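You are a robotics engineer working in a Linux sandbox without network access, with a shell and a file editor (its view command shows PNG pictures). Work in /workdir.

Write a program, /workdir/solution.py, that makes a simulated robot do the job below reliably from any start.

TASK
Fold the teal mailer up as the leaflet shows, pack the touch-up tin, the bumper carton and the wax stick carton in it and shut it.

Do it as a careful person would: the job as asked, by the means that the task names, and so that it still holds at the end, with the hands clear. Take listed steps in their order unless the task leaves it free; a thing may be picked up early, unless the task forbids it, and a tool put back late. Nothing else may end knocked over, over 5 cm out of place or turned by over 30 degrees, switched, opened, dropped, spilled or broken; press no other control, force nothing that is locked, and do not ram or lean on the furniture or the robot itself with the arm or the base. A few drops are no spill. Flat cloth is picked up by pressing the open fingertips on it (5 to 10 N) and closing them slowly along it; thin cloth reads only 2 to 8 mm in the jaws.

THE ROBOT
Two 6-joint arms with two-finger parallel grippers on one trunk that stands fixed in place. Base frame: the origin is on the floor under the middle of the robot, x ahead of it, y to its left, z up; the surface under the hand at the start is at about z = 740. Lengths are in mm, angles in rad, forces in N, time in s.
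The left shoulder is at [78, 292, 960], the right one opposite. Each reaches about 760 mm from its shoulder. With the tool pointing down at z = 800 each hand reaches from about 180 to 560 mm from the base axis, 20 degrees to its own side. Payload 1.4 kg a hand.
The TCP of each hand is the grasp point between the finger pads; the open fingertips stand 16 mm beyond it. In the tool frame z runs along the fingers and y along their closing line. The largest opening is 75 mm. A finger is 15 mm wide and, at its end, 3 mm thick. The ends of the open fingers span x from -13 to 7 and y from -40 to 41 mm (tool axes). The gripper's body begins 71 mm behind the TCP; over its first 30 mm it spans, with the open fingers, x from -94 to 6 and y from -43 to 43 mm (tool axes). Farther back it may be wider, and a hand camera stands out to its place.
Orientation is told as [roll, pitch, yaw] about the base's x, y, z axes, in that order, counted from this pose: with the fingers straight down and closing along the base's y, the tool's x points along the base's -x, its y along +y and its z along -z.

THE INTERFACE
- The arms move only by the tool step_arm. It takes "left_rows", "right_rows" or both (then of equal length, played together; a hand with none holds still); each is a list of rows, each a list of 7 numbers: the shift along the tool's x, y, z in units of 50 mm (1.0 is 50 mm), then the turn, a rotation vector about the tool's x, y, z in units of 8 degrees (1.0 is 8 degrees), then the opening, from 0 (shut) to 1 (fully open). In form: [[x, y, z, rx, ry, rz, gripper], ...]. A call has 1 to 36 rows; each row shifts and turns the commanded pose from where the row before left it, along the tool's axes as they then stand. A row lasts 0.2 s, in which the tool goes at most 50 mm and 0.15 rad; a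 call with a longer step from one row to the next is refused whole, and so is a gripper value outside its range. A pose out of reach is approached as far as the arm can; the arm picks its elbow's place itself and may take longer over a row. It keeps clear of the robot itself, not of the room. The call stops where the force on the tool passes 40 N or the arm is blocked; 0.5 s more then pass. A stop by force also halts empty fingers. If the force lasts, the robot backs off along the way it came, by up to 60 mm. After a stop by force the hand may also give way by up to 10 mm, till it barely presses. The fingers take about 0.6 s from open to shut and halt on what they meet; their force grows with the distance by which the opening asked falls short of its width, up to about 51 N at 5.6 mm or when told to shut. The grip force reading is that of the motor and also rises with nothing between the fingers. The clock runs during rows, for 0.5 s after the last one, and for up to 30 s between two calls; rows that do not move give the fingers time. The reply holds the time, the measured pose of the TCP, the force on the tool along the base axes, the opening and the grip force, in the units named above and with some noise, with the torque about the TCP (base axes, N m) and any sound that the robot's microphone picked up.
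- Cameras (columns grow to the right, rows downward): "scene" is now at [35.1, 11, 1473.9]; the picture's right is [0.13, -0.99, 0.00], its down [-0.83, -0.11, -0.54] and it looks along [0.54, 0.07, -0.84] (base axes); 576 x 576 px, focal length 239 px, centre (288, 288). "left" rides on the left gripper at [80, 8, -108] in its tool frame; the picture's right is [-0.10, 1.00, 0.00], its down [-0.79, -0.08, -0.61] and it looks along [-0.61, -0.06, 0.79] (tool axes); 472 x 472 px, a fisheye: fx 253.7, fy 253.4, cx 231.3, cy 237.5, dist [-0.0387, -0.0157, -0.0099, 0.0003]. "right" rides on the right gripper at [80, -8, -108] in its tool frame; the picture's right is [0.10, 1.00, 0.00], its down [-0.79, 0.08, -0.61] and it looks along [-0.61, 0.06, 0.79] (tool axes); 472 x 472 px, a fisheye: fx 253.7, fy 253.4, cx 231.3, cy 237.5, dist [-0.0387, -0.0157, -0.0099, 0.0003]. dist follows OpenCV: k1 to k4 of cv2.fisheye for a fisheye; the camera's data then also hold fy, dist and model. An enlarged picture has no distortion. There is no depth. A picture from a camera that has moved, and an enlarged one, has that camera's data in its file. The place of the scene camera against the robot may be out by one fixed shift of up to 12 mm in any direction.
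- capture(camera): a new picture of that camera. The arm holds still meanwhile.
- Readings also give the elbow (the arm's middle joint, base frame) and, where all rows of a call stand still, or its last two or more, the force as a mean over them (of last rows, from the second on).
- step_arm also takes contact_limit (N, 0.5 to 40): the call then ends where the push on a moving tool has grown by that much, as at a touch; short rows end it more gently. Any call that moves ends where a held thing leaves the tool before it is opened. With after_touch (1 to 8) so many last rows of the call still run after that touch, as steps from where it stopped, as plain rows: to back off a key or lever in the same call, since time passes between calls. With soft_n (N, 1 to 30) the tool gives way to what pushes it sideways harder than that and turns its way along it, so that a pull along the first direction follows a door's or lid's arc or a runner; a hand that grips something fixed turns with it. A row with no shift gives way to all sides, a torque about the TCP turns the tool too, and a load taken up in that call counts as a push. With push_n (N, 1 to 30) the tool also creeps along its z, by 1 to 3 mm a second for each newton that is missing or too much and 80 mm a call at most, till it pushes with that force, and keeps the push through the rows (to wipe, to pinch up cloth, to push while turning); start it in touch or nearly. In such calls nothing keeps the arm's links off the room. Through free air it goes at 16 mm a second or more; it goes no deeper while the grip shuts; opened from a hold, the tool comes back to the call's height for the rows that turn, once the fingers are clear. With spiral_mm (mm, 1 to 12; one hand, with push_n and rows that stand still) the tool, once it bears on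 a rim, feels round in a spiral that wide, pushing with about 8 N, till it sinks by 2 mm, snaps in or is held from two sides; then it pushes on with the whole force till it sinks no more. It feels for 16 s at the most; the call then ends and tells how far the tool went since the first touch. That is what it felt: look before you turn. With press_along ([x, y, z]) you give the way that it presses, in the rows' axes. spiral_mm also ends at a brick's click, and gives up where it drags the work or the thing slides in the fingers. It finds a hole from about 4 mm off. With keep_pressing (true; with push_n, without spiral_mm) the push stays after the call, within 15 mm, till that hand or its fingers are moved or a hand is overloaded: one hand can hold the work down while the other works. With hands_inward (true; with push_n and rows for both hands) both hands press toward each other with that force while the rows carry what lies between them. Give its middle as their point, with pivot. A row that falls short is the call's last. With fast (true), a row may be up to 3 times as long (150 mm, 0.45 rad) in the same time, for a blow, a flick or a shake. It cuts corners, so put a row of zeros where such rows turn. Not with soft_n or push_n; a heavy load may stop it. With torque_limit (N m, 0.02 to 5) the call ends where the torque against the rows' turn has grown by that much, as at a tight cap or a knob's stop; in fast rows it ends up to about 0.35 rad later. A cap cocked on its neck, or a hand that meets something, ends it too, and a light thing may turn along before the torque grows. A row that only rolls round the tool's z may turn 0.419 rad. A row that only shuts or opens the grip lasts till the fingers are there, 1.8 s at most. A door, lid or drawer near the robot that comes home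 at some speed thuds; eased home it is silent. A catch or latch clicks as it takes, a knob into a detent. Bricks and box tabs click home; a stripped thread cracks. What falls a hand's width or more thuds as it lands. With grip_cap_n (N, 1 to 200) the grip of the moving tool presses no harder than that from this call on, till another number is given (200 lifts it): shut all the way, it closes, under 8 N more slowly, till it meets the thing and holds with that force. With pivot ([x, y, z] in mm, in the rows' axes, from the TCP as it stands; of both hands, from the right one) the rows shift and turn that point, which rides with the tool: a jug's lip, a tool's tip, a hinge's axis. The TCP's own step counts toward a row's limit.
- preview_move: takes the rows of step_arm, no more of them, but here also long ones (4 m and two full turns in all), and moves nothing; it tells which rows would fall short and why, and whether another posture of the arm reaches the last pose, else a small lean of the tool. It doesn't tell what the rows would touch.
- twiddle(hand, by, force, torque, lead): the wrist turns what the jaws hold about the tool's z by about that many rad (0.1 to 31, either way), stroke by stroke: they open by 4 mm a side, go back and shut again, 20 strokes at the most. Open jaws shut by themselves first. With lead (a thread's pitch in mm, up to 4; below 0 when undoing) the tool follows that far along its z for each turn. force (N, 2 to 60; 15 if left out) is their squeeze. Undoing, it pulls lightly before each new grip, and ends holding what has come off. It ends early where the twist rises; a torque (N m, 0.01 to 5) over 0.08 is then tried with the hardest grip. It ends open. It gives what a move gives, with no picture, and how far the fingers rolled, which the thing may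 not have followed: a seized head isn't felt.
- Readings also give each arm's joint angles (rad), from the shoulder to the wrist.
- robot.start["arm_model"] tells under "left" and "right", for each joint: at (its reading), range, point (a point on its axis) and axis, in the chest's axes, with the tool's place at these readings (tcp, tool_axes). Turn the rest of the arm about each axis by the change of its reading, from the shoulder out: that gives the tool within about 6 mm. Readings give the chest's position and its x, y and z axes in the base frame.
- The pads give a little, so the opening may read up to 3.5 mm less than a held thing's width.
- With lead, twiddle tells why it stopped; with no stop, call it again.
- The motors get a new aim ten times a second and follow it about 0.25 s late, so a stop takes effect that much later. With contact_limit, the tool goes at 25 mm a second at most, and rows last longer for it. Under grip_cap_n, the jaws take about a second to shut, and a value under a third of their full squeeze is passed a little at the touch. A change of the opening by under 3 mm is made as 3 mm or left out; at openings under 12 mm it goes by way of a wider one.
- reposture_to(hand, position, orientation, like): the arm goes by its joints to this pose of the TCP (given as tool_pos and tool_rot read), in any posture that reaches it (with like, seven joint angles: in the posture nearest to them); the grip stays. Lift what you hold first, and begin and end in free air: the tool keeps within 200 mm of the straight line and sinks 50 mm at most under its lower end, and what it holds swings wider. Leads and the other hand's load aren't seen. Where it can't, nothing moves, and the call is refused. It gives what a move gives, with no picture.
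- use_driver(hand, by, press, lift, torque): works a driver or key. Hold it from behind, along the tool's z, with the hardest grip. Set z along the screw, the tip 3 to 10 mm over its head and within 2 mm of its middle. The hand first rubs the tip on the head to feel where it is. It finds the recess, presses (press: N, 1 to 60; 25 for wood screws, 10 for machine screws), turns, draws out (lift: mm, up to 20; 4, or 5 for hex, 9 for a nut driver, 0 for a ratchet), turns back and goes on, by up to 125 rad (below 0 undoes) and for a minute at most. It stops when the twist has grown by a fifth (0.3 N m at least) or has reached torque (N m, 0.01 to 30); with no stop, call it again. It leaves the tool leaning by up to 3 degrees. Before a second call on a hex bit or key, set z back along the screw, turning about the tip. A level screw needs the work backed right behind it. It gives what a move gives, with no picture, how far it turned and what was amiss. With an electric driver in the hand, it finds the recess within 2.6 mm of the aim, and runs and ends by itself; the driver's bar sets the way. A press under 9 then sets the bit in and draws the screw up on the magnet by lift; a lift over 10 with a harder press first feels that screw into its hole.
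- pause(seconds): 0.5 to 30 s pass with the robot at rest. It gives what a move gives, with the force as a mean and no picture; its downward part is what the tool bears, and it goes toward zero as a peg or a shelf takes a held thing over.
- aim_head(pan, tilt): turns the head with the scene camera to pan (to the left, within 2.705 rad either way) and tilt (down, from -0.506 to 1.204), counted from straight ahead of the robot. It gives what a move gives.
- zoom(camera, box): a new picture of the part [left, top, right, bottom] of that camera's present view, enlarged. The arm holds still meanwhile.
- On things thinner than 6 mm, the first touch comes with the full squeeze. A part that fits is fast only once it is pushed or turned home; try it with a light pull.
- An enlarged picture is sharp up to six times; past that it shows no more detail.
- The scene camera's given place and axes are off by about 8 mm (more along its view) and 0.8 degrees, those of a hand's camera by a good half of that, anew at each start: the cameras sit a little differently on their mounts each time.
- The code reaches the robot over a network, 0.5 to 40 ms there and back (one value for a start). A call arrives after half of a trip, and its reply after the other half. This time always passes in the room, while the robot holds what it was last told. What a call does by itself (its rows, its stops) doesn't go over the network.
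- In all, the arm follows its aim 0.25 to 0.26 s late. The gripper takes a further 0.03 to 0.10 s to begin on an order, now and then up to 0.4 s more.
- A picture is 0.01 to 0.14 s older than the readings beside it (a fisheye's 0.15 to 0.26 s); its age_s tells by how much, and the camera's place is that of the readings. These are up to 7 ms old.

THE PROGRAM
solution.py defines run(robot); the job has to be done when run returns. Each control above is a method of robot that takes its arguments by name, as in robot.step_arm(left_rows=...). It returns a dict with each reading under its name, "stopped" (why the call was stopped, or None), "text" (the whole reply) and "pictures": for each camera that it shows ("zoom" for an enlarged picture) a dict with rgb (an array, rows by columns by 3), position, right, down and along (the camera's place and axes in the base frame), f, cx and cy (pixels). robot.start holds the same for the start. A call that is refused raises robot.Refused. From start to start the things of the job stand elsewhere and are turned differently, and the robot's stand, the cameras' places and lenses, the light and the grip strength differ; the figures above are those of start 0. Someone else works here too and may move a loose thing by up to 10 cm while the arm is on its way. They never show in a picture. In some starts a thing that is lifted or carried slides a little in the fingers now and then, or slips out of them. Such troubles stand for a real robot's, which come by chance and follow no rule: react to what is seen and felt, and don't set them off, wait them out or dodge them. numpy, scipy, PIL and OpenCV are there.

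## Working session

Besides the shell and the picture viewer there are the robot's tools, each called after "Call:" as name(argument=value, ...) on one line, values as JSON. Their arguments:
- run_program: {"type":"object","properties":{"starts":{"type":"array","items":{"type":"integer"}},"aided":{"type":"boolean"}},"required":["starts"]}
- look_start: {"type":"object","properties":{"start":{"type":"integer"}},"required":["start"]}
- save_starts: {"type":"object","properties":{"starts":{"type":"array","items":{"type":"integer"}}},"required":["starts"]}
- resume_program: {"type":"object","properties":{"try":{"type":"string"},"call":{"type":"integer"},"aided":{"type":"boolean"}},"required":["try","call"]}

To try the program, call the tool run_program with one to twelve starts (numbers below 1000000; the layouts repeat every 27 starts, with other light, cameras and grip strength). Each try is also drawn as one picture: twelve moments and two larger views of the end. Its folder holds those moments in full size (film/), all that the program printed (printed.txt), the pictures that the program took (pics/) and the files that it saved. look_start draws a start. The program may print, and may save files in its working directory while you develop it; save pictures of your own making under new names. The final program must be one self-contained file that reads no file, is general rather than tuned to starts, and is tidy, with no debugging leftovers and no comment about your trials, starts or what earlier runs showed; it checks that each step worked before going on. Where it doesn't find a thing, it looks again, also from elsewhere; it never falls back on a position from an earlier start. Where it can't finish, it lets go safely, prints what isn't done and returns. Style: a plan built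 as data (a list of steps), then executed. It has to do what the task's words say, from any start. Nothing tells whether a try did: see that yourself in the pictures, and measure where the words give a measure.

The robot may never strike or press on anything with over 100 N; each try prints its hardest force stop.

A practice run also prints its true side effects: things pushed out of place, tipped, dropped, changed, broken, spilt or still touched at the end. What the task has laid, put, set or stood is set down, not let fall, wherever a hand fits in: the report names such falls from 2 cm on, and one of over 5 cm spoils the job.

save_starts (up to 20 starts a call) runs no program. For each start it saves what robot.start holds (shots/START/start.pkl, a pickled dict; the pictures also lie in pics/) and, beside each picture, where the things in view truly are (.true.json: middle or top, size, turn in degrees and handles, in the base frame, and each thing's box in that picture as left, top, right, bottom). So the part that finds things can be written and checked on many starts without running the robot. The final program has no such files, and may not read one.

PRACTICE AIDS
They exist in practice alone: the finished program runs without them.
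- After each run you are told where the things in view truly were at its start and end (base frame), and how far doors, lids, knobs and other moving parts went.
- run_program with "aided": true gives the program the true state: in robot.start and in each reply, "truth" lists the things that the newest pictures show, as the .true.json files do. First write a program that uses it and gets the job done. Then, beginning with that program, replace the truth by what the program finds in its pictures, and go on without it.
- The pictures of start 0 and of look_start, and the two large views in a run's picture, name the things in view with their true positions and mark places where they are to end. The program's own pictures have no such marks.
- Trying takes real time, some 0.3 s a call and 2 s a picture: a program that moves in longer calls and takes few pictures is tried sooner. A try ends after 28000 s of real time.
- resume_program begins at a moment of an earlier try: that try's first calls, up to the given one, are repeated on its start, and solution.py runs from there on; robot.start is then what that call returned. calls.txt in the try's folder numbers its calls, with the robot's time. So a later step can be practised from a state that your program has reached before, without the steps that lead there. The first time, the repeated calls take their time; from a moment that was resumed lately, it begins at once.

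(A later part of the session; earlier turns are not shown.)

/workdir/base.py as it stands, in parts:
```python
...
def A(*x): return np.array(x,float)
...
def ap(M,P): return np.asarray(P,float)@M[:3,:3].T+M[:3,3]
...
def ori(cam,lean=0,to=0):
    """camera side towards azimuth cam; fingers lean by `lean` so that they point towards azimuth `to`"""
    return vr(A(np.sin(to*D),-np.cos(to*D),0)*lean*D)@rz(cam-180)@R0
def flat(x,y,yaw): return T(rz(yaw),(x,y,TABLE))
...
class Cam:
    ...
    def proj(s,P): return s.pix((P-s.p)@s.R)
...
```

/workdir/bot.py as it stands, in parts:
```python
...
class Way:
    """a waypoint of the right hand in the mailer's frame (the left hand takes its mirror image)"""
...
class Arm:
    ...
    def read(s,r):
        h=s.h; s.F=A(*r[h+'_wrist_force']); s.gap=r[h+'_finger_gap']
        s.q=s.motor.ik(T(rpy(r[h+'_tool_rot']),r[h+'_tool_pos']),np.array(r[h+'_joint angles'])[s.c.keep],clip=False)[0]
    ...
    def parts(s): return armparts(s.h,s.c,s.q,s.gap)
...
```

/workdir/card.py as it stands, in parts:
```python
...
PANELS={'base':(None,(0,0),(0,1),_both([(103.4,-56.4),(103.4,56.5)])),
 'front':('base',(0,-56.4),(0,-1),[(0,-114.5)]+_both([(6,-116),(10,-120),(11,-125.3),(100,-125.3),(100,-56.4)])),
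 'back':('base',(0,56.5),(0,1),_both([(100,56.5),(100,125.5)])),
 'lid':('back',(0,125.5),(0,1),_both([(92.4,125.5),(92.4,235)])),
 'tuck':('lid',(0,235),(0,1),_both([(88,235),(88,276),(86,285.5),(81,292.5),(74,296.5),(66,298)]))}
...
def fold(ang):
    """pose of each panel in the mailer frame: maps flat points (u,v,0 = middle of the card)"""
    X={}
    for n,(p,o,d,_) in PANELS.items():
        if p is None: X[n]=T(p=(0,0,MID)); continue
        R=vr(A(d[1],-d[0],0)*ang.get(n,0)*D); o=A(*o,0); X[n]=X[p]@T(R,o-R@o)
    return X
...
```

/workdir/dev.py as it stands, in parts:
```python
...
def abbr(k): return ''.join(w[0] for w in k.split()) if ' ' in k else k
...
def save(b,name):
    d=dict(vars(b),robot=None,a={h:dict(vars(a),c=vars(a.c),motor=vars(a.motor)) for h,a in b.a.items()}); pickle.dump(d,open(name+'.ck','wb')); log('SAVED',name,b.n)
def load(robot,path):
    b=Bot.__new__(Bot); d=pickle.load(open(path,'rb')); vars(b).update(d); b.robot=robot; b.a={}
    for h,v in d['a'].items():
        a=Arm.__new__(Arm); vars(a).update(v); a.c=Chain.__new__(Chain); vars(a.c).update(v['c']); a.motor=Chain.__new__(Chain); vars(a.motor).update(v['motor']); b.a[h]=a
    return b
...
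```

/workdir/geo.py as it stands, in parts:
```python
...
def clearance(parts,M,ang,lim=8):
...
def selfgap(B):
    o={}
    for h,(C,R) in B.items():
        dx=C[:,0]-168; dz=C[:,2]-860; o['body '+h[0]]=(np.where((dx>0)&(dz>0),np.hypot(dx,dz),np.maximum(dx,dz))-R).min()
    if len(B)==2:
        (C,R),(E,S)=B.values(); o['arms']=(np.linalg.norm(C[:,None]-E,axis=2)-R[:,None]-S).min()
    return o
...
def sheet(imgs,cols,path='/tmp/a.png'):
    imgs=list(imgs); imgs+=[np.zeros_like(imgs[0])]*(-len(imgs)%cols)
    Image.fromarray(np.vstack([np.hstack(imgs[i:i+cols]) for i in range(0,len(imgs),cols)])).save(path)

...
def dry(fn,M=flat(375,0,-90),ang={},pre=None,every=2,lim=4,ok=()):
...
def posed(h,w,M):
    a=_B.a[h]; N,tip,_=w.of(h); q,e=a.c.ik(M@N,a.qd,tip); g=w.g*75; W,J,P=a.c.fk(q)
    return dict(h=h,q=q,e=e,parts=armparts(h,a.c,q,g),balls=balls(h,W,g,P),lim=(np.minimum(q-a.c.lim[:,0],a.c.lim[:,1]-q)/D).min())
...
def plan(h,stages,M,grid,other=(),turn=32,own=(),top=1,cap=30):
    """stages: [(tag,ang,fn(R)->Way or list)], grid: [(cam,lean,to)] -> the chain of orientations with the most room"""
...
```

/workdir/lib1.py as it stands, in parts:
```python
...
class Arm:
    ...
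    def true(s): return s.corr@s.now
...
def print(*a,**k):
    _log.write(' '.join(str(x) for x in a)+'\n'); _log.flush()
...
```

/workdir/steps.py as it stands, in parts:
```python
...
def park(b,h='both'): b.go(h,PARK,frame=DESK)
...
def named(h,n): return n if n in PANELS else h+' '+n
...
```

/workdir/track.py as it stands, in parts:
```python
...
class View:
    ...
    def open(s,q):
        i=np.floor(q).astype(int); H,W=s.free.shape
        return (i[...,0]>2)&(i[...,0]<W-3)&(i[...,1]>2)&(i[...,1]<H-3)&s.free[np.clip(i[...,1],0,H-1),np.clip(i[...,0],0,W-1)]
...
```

View /tmp/a.png

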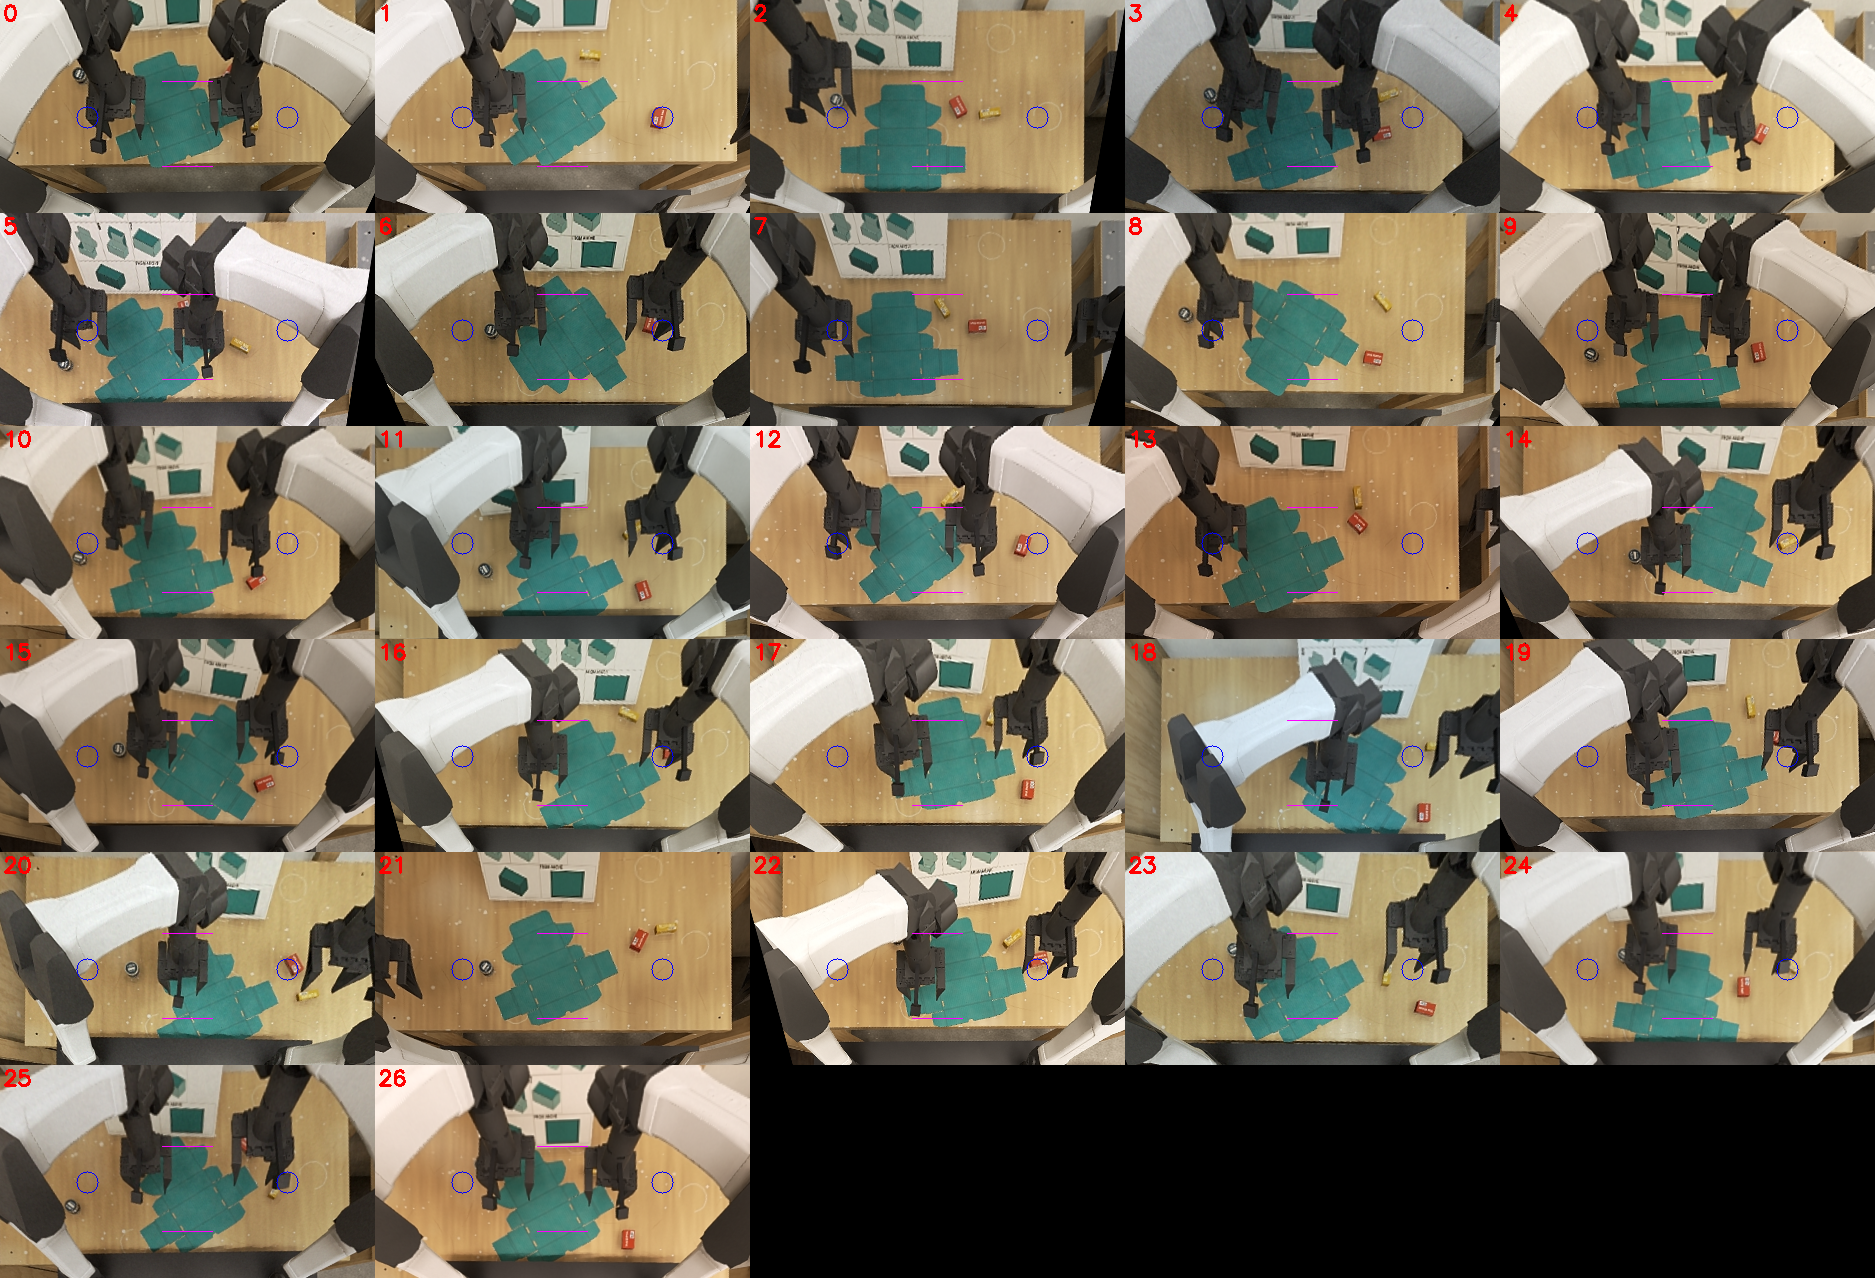

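```bash
cd /workdir; cat > d16.py <<'E'
import geo; from geo import *
exec(open('/workdir/plan.py').read(),vars(geo))
x1,x2=float(sys.argv[1]),float(sys.argv[2])
low=np.zeros((200,300),np.uint8); far=[]
def mark(V,c):
    cv2.fillConvexPoly(low,cv2.convexHull(np.c_[(750-V[:,1])/5,(950-V[:,0])/5].astype(np.int32)),c)
_cl=geo.clearance
def cl(parts,M,ang,lim=8):
    for V in parts.values():
        E=(V[:,None,None]*np.linspace(0,1,6)[:,None]+V[None,:,None]*np.linspace(1,0,6)[:,None]).reshape(-1,3); E=E[E[:,2]<772]
        if len(E): mark(E,255)
    for n,X in fold(ang).items(): far.append(ap(M@X,np.c_[PANELS[n][3],np.zeros(len(PANELS[n][3]))])[:,0].max())
    return {}
geo.clearance=cl
def lift(b,h,panels,edge,goal,*a):
    n=[0]; s=b.sight
    def sight(*x,**k):
        s(*x,**k); n[0]+=1
        if n[0]==2: b.ang[named(h,panels[-1])]=32
    b.sight=sight; _lift(b,h,panels,edge,goal,*a); b.sight=s
def fn(b):
    b.r=dict(b.r,left_gripper_force=0,right_gripper_force=0); geo.st=lambda *a:setattr(b,'clicks',2)
    for name,calls in geo.PLAN:
        print('==',name); far.clear()
        if name.startswith('drag'): b.M=flat(x1 if name=='drag1' else x2,0,-90); geo.park(b); continue
        for f,*a in calls: (lift if f is geo.lift else f)(b,*a)
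        print('card far',round(max(far)))
_lift=geo.lift
dry(fn,flat(x1,0,-90),pre=geo.park,every=3)
im=cv2.resize(cv2.cvtColor(low,cv2.COLOR_GRAY2RGB),None,fx=3,fy=3,interpolation=0)
for t in range(-700,1000,100): cv2.line(im,(int((750-t)*.6),0),(int((750-t)*.6),600),(255,0,0) if t else (0,255,0)); cv2.line(im,(0,int((950-t)*.6)),(900,int((950-t)*.6)),(255,0,0) if t!=400 else (0,255,0))
Image.fromarray(im).save('/tmp/a.png')
E
python3 d16.py 285 385 2>&1 | tr '\n' ';' | sed 's/==/\n/g' | cut -c1-420
```

```text
 drag1;
 wing;card far 583;
 raise;see anchor body l=-12;held [-0.1  0.8 -0.3] body l=-36;see wing body l=-36;under body l=-36;30 body l=-36;108 body l=-36 body r=11;see rest body l=-36;card far 583;
 drag2;
 back;see anchor body l=-26;see lid r:far=622;100 r:far=622;card far 594;
 lean;card far 504;
 frontlift;see lift body r=25;in body r=29 arms=35;see lift body r=25;card far 487;
 front;see anchor body r=31;see front body r=26;90 body r=15;card far 487;
 rightears;see ear body r=26;39.47864560333883 body r=25;card far 487;
 leftears;see rest body l=30;see ear body l=25;39.47864560333883 body l=25;card far 487;
 leftlift;card far 487;
 straight;UNREACH left 2 [-1.2 54.2 56.  75.  34.2 -6.3];see wall l:J4=3;UNREACH left 2 [ -6.4  53.1  51.2  85.   34.8 -12.6];pushed body l=30;see rest body l=32;card far 487;
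 leftroll;(141, 48) arms=33;rolled body l=33;card far 450;
 flatten;card far 477;
 rightlift;card far 469;
 rightroll;(141, 48) arms=27;card far 469;
 leftwing;UNREACH right 9 [ 15.   38.2  49.4  85.   50.  -69.9];see tuck r:J4=3;UNREACH left 4 [ -4.5  49.3  67.8  70.1  32.3 -18.4];UNREACH right 4 [ 12.8  35.1  50.4  85.   49.8 -70.3];card far 469;
 rightwing;UNREACH left 9 [ 15.   38.2  49.4  85.   50.  -69.9];see tuck l:J4=3;UNREACH right 4 [ -3.5  51.7  63.5  70.4  32.2 -16.6];see wing r:J4=3;card far 469;
 tuck;card far 479;
 shut;card far 448;
```

View /tmp/a.png

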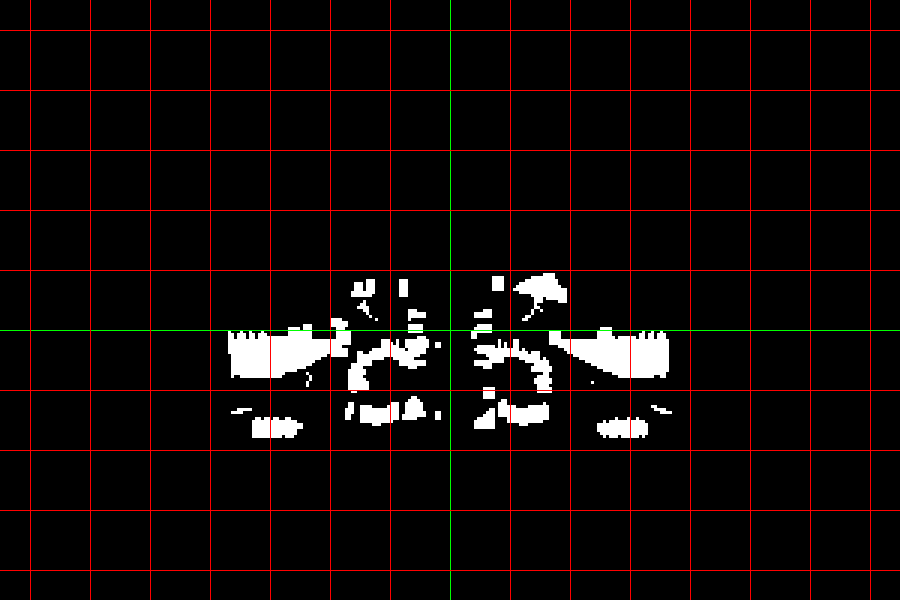

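```bash
cd /workdir && cat > an18.py <<'E'
from geo import *
import glob
d=pickle.load(open('runs/083_start9/survey.pkl','rb')); c=Cam(d['zoom']['pictures']['zoom'])
def ray(u,v): return c.R@A((u-c.c[0])/c.f[0],(v-c.c[1])/c.f[1],1)
def on(u,v,z=740): r=ray(u,v); return c.p+r*(z-c.p[2])/r[2]
a,b=on(196,218),on(360,238); print(a,b,norm(a-b))
e=(b-a)/norm(b-a); n=A(-e[1],e[0],0)
for u,v,p in((194,86,a),(387,107,b)):
    r=ray(u,v); t=((p-c.p)@e)/(r@e); q=c.p+r*t; print(q,q-p)
ims=[]
for f in sorted(glob.glob('runs/083*/survey.pkl')):
    d=pickle.load(open(f,'rb')); pic=d['zoom']['pictures']['zoom']; c=Cam(pic)
    for t in d['scene']['truth']:
        if t['name'][:3] in('tou','bum','wax'):
            u,v=c.proj(A(*t['centre'])).astype(int); ims.append(cv2.resize(pic['rgb'][v-32:v+32,max(u-32,0):u+32],(192,192),interpolation=cv2.INTER_CUBIC))
import json
n=0
for s in range(27):
    st=pickle.load(open(f'shots/{s}/start.pkl','rb'))
    for h in HANDS:
        t=json.load(open(f'shots/{s}/pics/000_{h}.true.json')); t=t if isinstance(t,list) else t['things']
        for x in t:
            if x['name'][:3] in('tou','bum','wax') and 'box' in x and x['box'][2]-x['box'][0]>34 and n<18:
                l,tp,r,bt=x['box']; u,v=(l+r)//2,(tp+bt)//2
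                if 45<u<427 and 45<v<300: ims.append(cv2.resize(st['pictures'][h]['rgb'][v-45:v+45,u-45:u+45],(192,192),interpolation=cv2.INTER_CUBIC)); n+=1
sheet(ims,9)
E
python3 an18.py
```

```text
[640.7 253.6 740. ] [ 611.5 -173.   740. ] 427.57468134387943
[805.9 242.3 986.1] [165.2 -11.3 246.1]
[ 787.9 -185.1  973.1] [176.4 -12.1 233.1]
```

View /tmp/a.png

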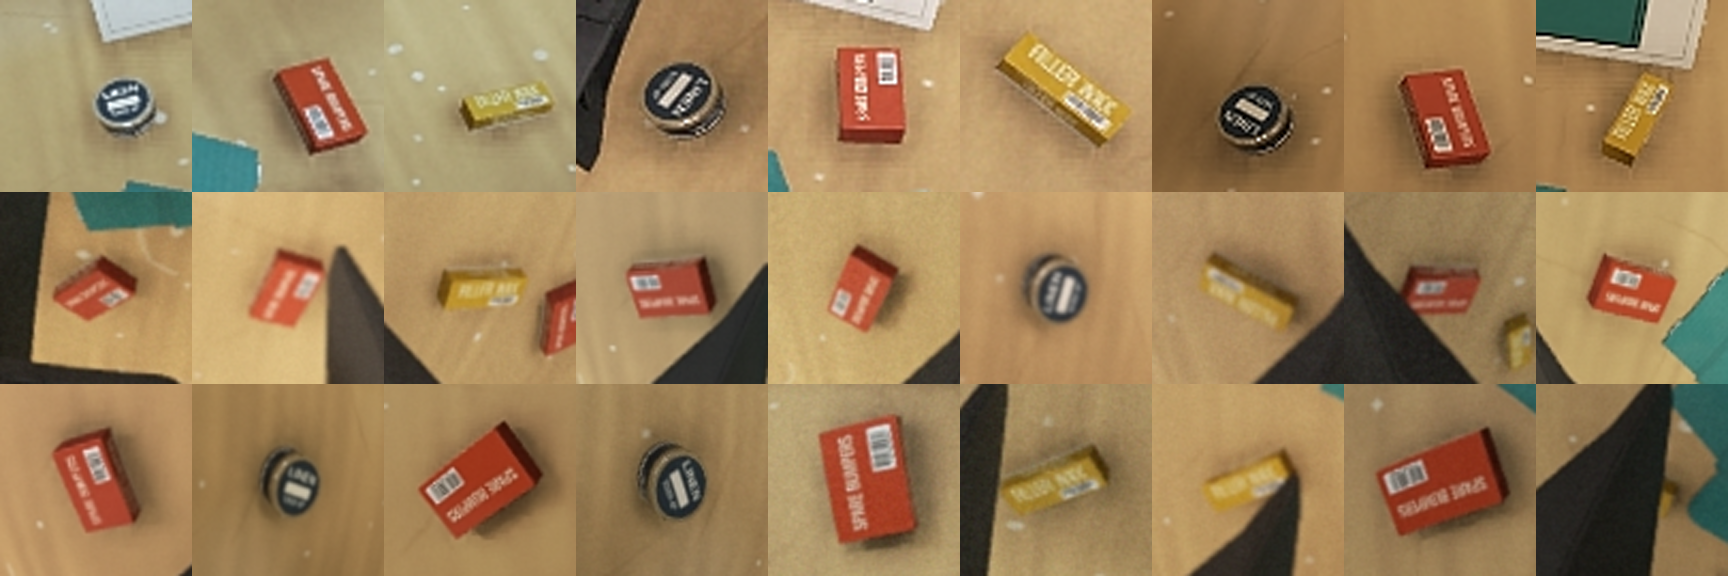

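```bash
cd /workdir && cat > d17.py <<'E'
from geo import *
M=flat(400,0,-90)
BOX={'front':89,'back':88,**{f'{h} {k}':x for h in HANDS for k,x in(('front ear',90),('back ear',90),('outer',90),('top',81.5),('inner',98))}}
def r(u,v,c,l,g):
    p=posed('right',Way((u,v,8),ori(c,l,c+180),g/75),M); p['parts']={k:x for k,x in p['parts'].items()}
    cl={k:d for k,d in clearance(p['parts'],M,BOX,40).items() if k[1] not in('base','table')}; cl['body','']=selfgap({'right':p['balls']})['body r']; k=min(cl,key=cl.get)
    return f"{cl[k]:.0f}{k[0]}/{abbr(k[1])}" if p['e']<1 else 'x'
for l in(20,26,32):
    print('tin',l,[(c,r(50,14,c,l,62)) for c in(200,215,230,245,270,300,330)])
    print('wax',l,[(u,v,r(u,v,270,l,36)) for u in(50,56) for v in(4,10)],'bum',[(u,v,r(u,v,270,l,53)) for u in(5,40) for v in(4,10)])
E
python3 d17.py
```

```text
tin 20 [(200, '-26wrist/tuck'), (215, '-22wrist/tuck'), (230, '-11rail/lid'), (245, '-10rail/lid'), (270, '-8lump/lid'), (300, '-10rail/lid'), (330, '-10rail/lid')]
wax 20 [(50, 4, '-1rail/lid'), (50, 10, '-5rail/lid'), (56, 4, '-1f-1/ri'), (56, 10, '-5rail/lid')] bum [(5, 4, '-0lump/lid'), (5, 10, '-5rail/lid'), (40, 4, '-0lump/lid'), (40, 10, '-5rail/lid')]
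tin 26 [(200, '-20wrist/tuck'), (215, '-13wrist/tuck'), (230, '-9rail/lid'), (245, '-7f+2/lid'), (270, '-7f-1/rt'), (300, '-9f-1/rt'), (330, '-8f-2/lid')]
wax 26 [(50, 4, '2f-1/ri'), (50, 10, '2f-1/ri'), (56, 4, '-2f-1/ri'), (56, 10, '-2f-1/ri')] bum [(5, 4, '9rail/lid'), (5, 10, '4rail/lid'), (40, 4, '3f-1/ri'), (40, 10, '3f-1/ri')]
tin 32 [(200, '-14wrist/tuck'), (215, '-8f+2/lid'), (230, '-8f+2/lid'), (245, '-4f+2/lid'), (270, '-7f-1/rt'), (300, '-10f-1/rt'), (330, '-9f-1/ri')]
wax 32 [(50, 4, '2f-1/rt'), (50, 10, '2f-1/rt'), (56, 4, '-3f-2/ri'), (56, 10, '-3f-2/ri')] bum [(5, 4, '14f-1/front'), (5, 10, '12f-2/lid'), (40, 4, '3f-1/rt'), (40, 10, '3f-1/ri')]
```

```bash
cd /workdir; ls; wc -l base.py card.py track.py mount.py bot.py steps.py plan.py dev.py geo.py; cat base.py card.py
```

```text
an1.py
an10.py
an11.py
an12.py
an13.py
an14.py
an15.py
an16.py
an17.py
an18.py
an2.py
an3.py
an4.py
an5.py
an6.py
an7.py
an8.py
an9.py
balls.npy
base.py
bot.py
card.py
coll.pkl
d1.py
d10.py
d11.py
d12.py
d13.py
d14.py
d15.py
d16.py
d17.py
d2.py
d3.py
d4.py
d5.py
d6.py
d7.py
d8.py
d9.py
dev.py
e1.py
e10.py
e11.py
e12.py
e13.py
e14.py
e15.py
e16.py
e17.py
e18.py
e19.py
e2.py
e20.py
e21.py
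e22.py
e23.py
e24.py
e25.py
e26.py
e27.py
e28.py
e28_close.py
e29.py
e3.py
e4.py
e5.py
e6.py
e7.py
e8.py
e9.py
geo.py
geo1.py
go.sh
kin.py
last.sh
lib0.py
lib1.py
mk.sh
mont.py
mount.py
pics
plan.py
rect.py
runs
shots
solution.py
start0
steps.py
tr.py
track.py
vis0.py
   89 base.py
   26 card.py
   96 track.py
   18 mount.py
  134 bot.py
  204 steps.py
   25 plan.py
   53 dev.py
  132 geo.py
  777 total
import math, re, itertools, pickle, time
import cv2, numpy as np
from PIL import Image
from scipy.linalg import block_diag
from scipy.ndimage import map_coordinates
from scipy.optimize import least_squares
from scipy.spatial.transform import Rotation as Rot
np.set_printoptions(precision=1,suppress=True,linewidth=170,legacy='1.25')
D=np.pi/180; HANDS=('left','right'); SIDE={'left':-1,'right':1}; OTHER={'left':'right','right':'left'}; R0=np.diag([-1.,1.,-1.]); TABLE=740
inv=np.linalg.inv; norm=np.linalg.norm
def A(*x): return np.array(x,float)
def rv(R): return Rot.from_matrix(R).as_rotvec()
def vr(v): return Rot.from_rotvec(v).as_matrix()
def rz(a): return vr(A(0,0,a*D))
def ry(a): return vr(A(0,a*D,0))
def rx(a): return vr(A(a*D,0,0))
def rpy(r): return Rot.from_euler('xyz',r).as_matrix()@R0
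def T(R=np.eye(3),p=(0,0,0)):
    M=np.eye(4); M[:3,:3]=R; M[:3,3]=p; return M
def ap(M,P): return np.asarray(P,float)@M[:3,:3].T+M[:3,3]
def mix(M,N,t): return T(M[:3,:3]@vr(t*rv(M[:3,:3].T@N[:3,:3])),M[:3,3]+t*(N[:3,3]-M[:3,3]))
def ori(cam,lean=0,to=0):
    """camera side towards azimuth cam; fingers lean by `lean` so that they point towards azimuth `to`"""
    return vr(A(np.sin(to*D),-np.cos(to*D),0)*lean*D)@rz(cam-180)@R0
def flat(x,y,yaw): return T(rz(yaw),(x,y,TABLE))
def yaw_of(M): return math.atan2(M[1,0],M[0,0])/D
DESK=flat(0,0,-90)
def skew(a): return np.array([[0,-a[2],a[1]],[a[2],0,-a[0]],[-a[1],a[0],0]])
def wrap(a): return (a+180)%360-180
def level(M): return flat(M[0,3],M[1,3],yaw_of(M))
def cs(a): return A(math.cos(a*D),math.sin(a*D))
def rodr(a,t):
    K=skew(a)
    return np.eye(3)+np.sin(t)*K+(1-np.cos(t))*K@K
class Chain:
    def __init__(s,m,chest=(0,0,960)):
        s.keep=k=[i for i,r in enumerate(m['range']) if r[1]>r[0]]
        s.q0=np.array(m['at'])[k]; s.lim=np.array(m['range'])[k]
        s.pt=np.array(m['point'])[k]+chest; s.ax=np.array(m['axis'])[k]; s.ax/=norm(s.ax,axis=1)[:,None]
        s.tcp=np.array(m['tcp'])+chest; s.R=Rot.from_matrix(np.array(m['tool_axes']).T).as_matrix()
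        s.safe=(s.lim[:,0]+A(3,3,27,3,3,3)*D,s.lim[:,1]-3*D); s.bias=np.zeros(6); s.shift=np.zeros(3)
    def fk(s,q):
        R=np.eye(3); t=s.shift; ax=[];P=[]
        for a,p,d in zip(s.ax,s.pt,q+s.bias-s.q0):
            ax.append(R@a); P.append(R@p+t)
            r=rodr(a,d); t=t+R@(p-r@p); R=R@r
        p=R@s.tcp+t; ax=np.array(ax); P=np.array(P)
        return T(R@s.R,p),np.vstack([np.cross(ax,p-P).T,ax.T]),P
    def ik(s,M,q,tip=(0,0,0),clip=True):
        """joint angles for the pose M; where it is out of reach, the point tip keeps its place and the tool leans"""
        q=np.array(q,float); w=A(1,1,1,40,40,40); lo,hi=s.safe if clip else (q-9,q+9); goal=ap(M,tip); q=np.clip(q,lo,hi)
        for i in range(60):
            N,J,_=s.fk(q); p=ap(N,tip); e=np.r_[goal-p,rv(M[:3,:3]@N[:3,:3].T)]
            J=np.vstack([J[:3]-skew(p-N[:3,3])@J[3:],J[3:]])*w[:,None]; free=np.ones(6,bool)
            for k in range(4):
                F=J*free; d=np.linalg.solve(F.T@F+np.eye(6),F.T@(w*e)); stuck=(q<=lo)&(d<0)|(q>=hi)&(d>0)
                if not stuck.any(): break
                free&=~stuck
            q=np.clip(q+d*min(1,.3/(np.abs(d).max()+1e-12)),lo,hi)
            if np.abs(d).max()<1e-4: break
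        return q,norm(e*A(1,1,1,1/D,1/D,1/D))
class Cam:
    def __init__(s,pic):
        s.pic=pic; s.p=np.array(pic['position'],float)
        s.R=Rot.from_matrix(np.array([pic['right'],pic['down'],pic['along']],float).T).as_matrix()
        s.f=np.array([pic['f'],pic.get('fy',pic['f'])]); s.c=np.array([pic['cx'],pic['cy']]); s.k=pic.get('dist')
    def pix(s,X):
        if s.k is None: return s.c+s.f*X[...,:2]/np.maximum(X[...,2:],1)
        r=norm(X[...,:2],axis=-1,keepdims=True)+1e-9; t=np.arctan2(r,X[...,2:]); k=s.k; t2=np.minimum(t,1.3)**2
        return s.c+s.f*X[...,:2]/r*t*(1+t2*(k[0]+t2*(k[1]+t2*(k[2]+t2*k[3]))))
    def proj(s,P): return s.pix((P-s.p)@s.R)
def boxp(x,y,z): return np.array(list(itertools.product(x,y,z)),float)
def cyl(a,b,r,n=8):
    a=A(*a);b=A(*b);d=(b-a)/norm(b-a);e=np.cross(d,A(.3,.5,.8));e/=norm(e);f=np.cross(d,e)
    return np.array([p+r*(np.cos(t)*e+np.sin(t)*f) for p in(a,b) for t in np.arange(n)*2*np.pi/n])
def handparts(h,gap):
    s=-SIDE[h]; o={}
    for m,n in((1,'f+'),(-1,'f-')):
        sec=[boxp(x,(0,t),(z,)) for x,t,z in(((-2,5),3,16),((-32,6),10,-28),((-62,6),24,-57))]
        for k in(0,1): o[n+str(k)]=(np.vstack(sec[k:k+2])+A(0,gap/2,0))*A(1,m,1)
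        o[n+'2']=(boxp((-82,6),(0,24),(-57,-71))+A(0,gap/2,0))*A(1,m,1)
    o['rail']=boxp((-88,5),(-43,43),(-68,-88)); o['motor']=cyl((-43.5,0,-88),(-43.5,0,-190),29); o['lump']=boxp((-94,-65),(-13,13),(-85,-112))
    o['stalk']=cyl((-20,0,-132),(85,8*s,-118),6,4); o['cam']=boxp((-12,12),(-12,12),(-24,0))@ry(-37.7).T+A(80,8*s,-108)
    return o
def armparts(h,chain,q,gap):
    M,J,P=chain.fk(q); o={k:ap(M,v) for k,v in handparts(h,gap).items()}; ax=J[3:].T; w=ap(M,(-43.5,0,-185))
    e=ax[4]*np.sign((w-P[3])@ax[4]); c=w+M[:3,2]*6
    o['wrist']=cyl(c+e*32,c+e*92,36); o['wrist2']=cyl(w-e*45,w+e*45,25); o['pitch']=cyl(P[3]-ax[3]*33,P[3]+ax[3]*33,33); o['fore']=cyl(P[2],P[3],30); o['upper']=cyl(P[1],P[2],35)
    return o
def _mirror(P): return [(-u,v) for u,v in P[::-1]]
def _both(P): return P+_mirror(P)
# name: (parent, point on the crease, direction from the crease into the panel, outline in the flat blank)
PANELS={'base':(None,(0,0),(0,1),_both([(103.4,-56.4),(103.4,56.5)])),
 'front':('base',(0,-56.4),(0,-1),[(0,-114.5)]+_both([(6,-116),(10,-120),(11,-125.3),(100,-125.3),(100,-56.4)])),
 'back':('base',(0,56.5),(0,1),_both([(100,56.5),(100,125.5)])),
 'lid':('back',(0,125.5),(0,1),_both([(92.4,125.5),(92.4,235)])),
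 'tuck':('lid',(0,235),(0,1),_both([(88,235),(88,276),(86,285.5),(81,292.5),(74,296.5),(66,298)]))}
for _s,_n in((1,'right'),(-1,'left')):
    for _k,_p,_u,_o in(('front ear','front',100,[(100,-123.5),(129,-121.5),(153,-107),(153,-64),(149.5,-60.3),(100,-60.3)]),
            ('back ear','back',100,[(100,60.3),(149.5,60.3),(153,64),(153,107),(129,121.5),(100,123.5)]),
            ('outer','base',103.4,[(103.4,-57),(110,-58),(172.2,-58),(172.2,58),(110,58),(103.4,57)]),
            ('top',_n+' outer',172.2,[(172.2,-56),(179.2,-54),(179.2,54),(172.2,56)]),
            ('inner',_n+' top',179.2,[(179.2,-54),(247.5,-51),(247.5,-42),(251,-40),(251,-20),(247.5,-18),(247.5,18),(251,20),(251,40),(247.5,42),(247.5,51),(179.2,54)]),
            ('wing','lid',92.4,[(92.4,128),(100,128.8),(110,132.6),(120,138.3),(130,146.8),(140,157.5),(152.5,174),(152.5,207.5),(92.4,229)])):
        PANELS[_n+' '+_k]=(_p,(_s*_u,0),(_s,0),_o if _s>0 else _mirror(_o))
MID=1.35
def fold(ang):
    """pose of each panel in the mailer frame: maps flat points (u,v,0 = middle of the card)"""
    X={}
    for n,(p,o,d,_) in PANELS.items():
        if p is None: X[n]=T(p=(0,0,MID)); continue
        R=vr(A(d[1],-d[0],0)*ang.get(n,0)*D); o=A(*o,0); X[n]=X[p]@T(R,o-R@o)
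    return X
def short(name):
    return name.replace('teal mailer ','').replace('wall top','top').replace(' wall','').replace('lid wing','wing').replace(' flap','')
```

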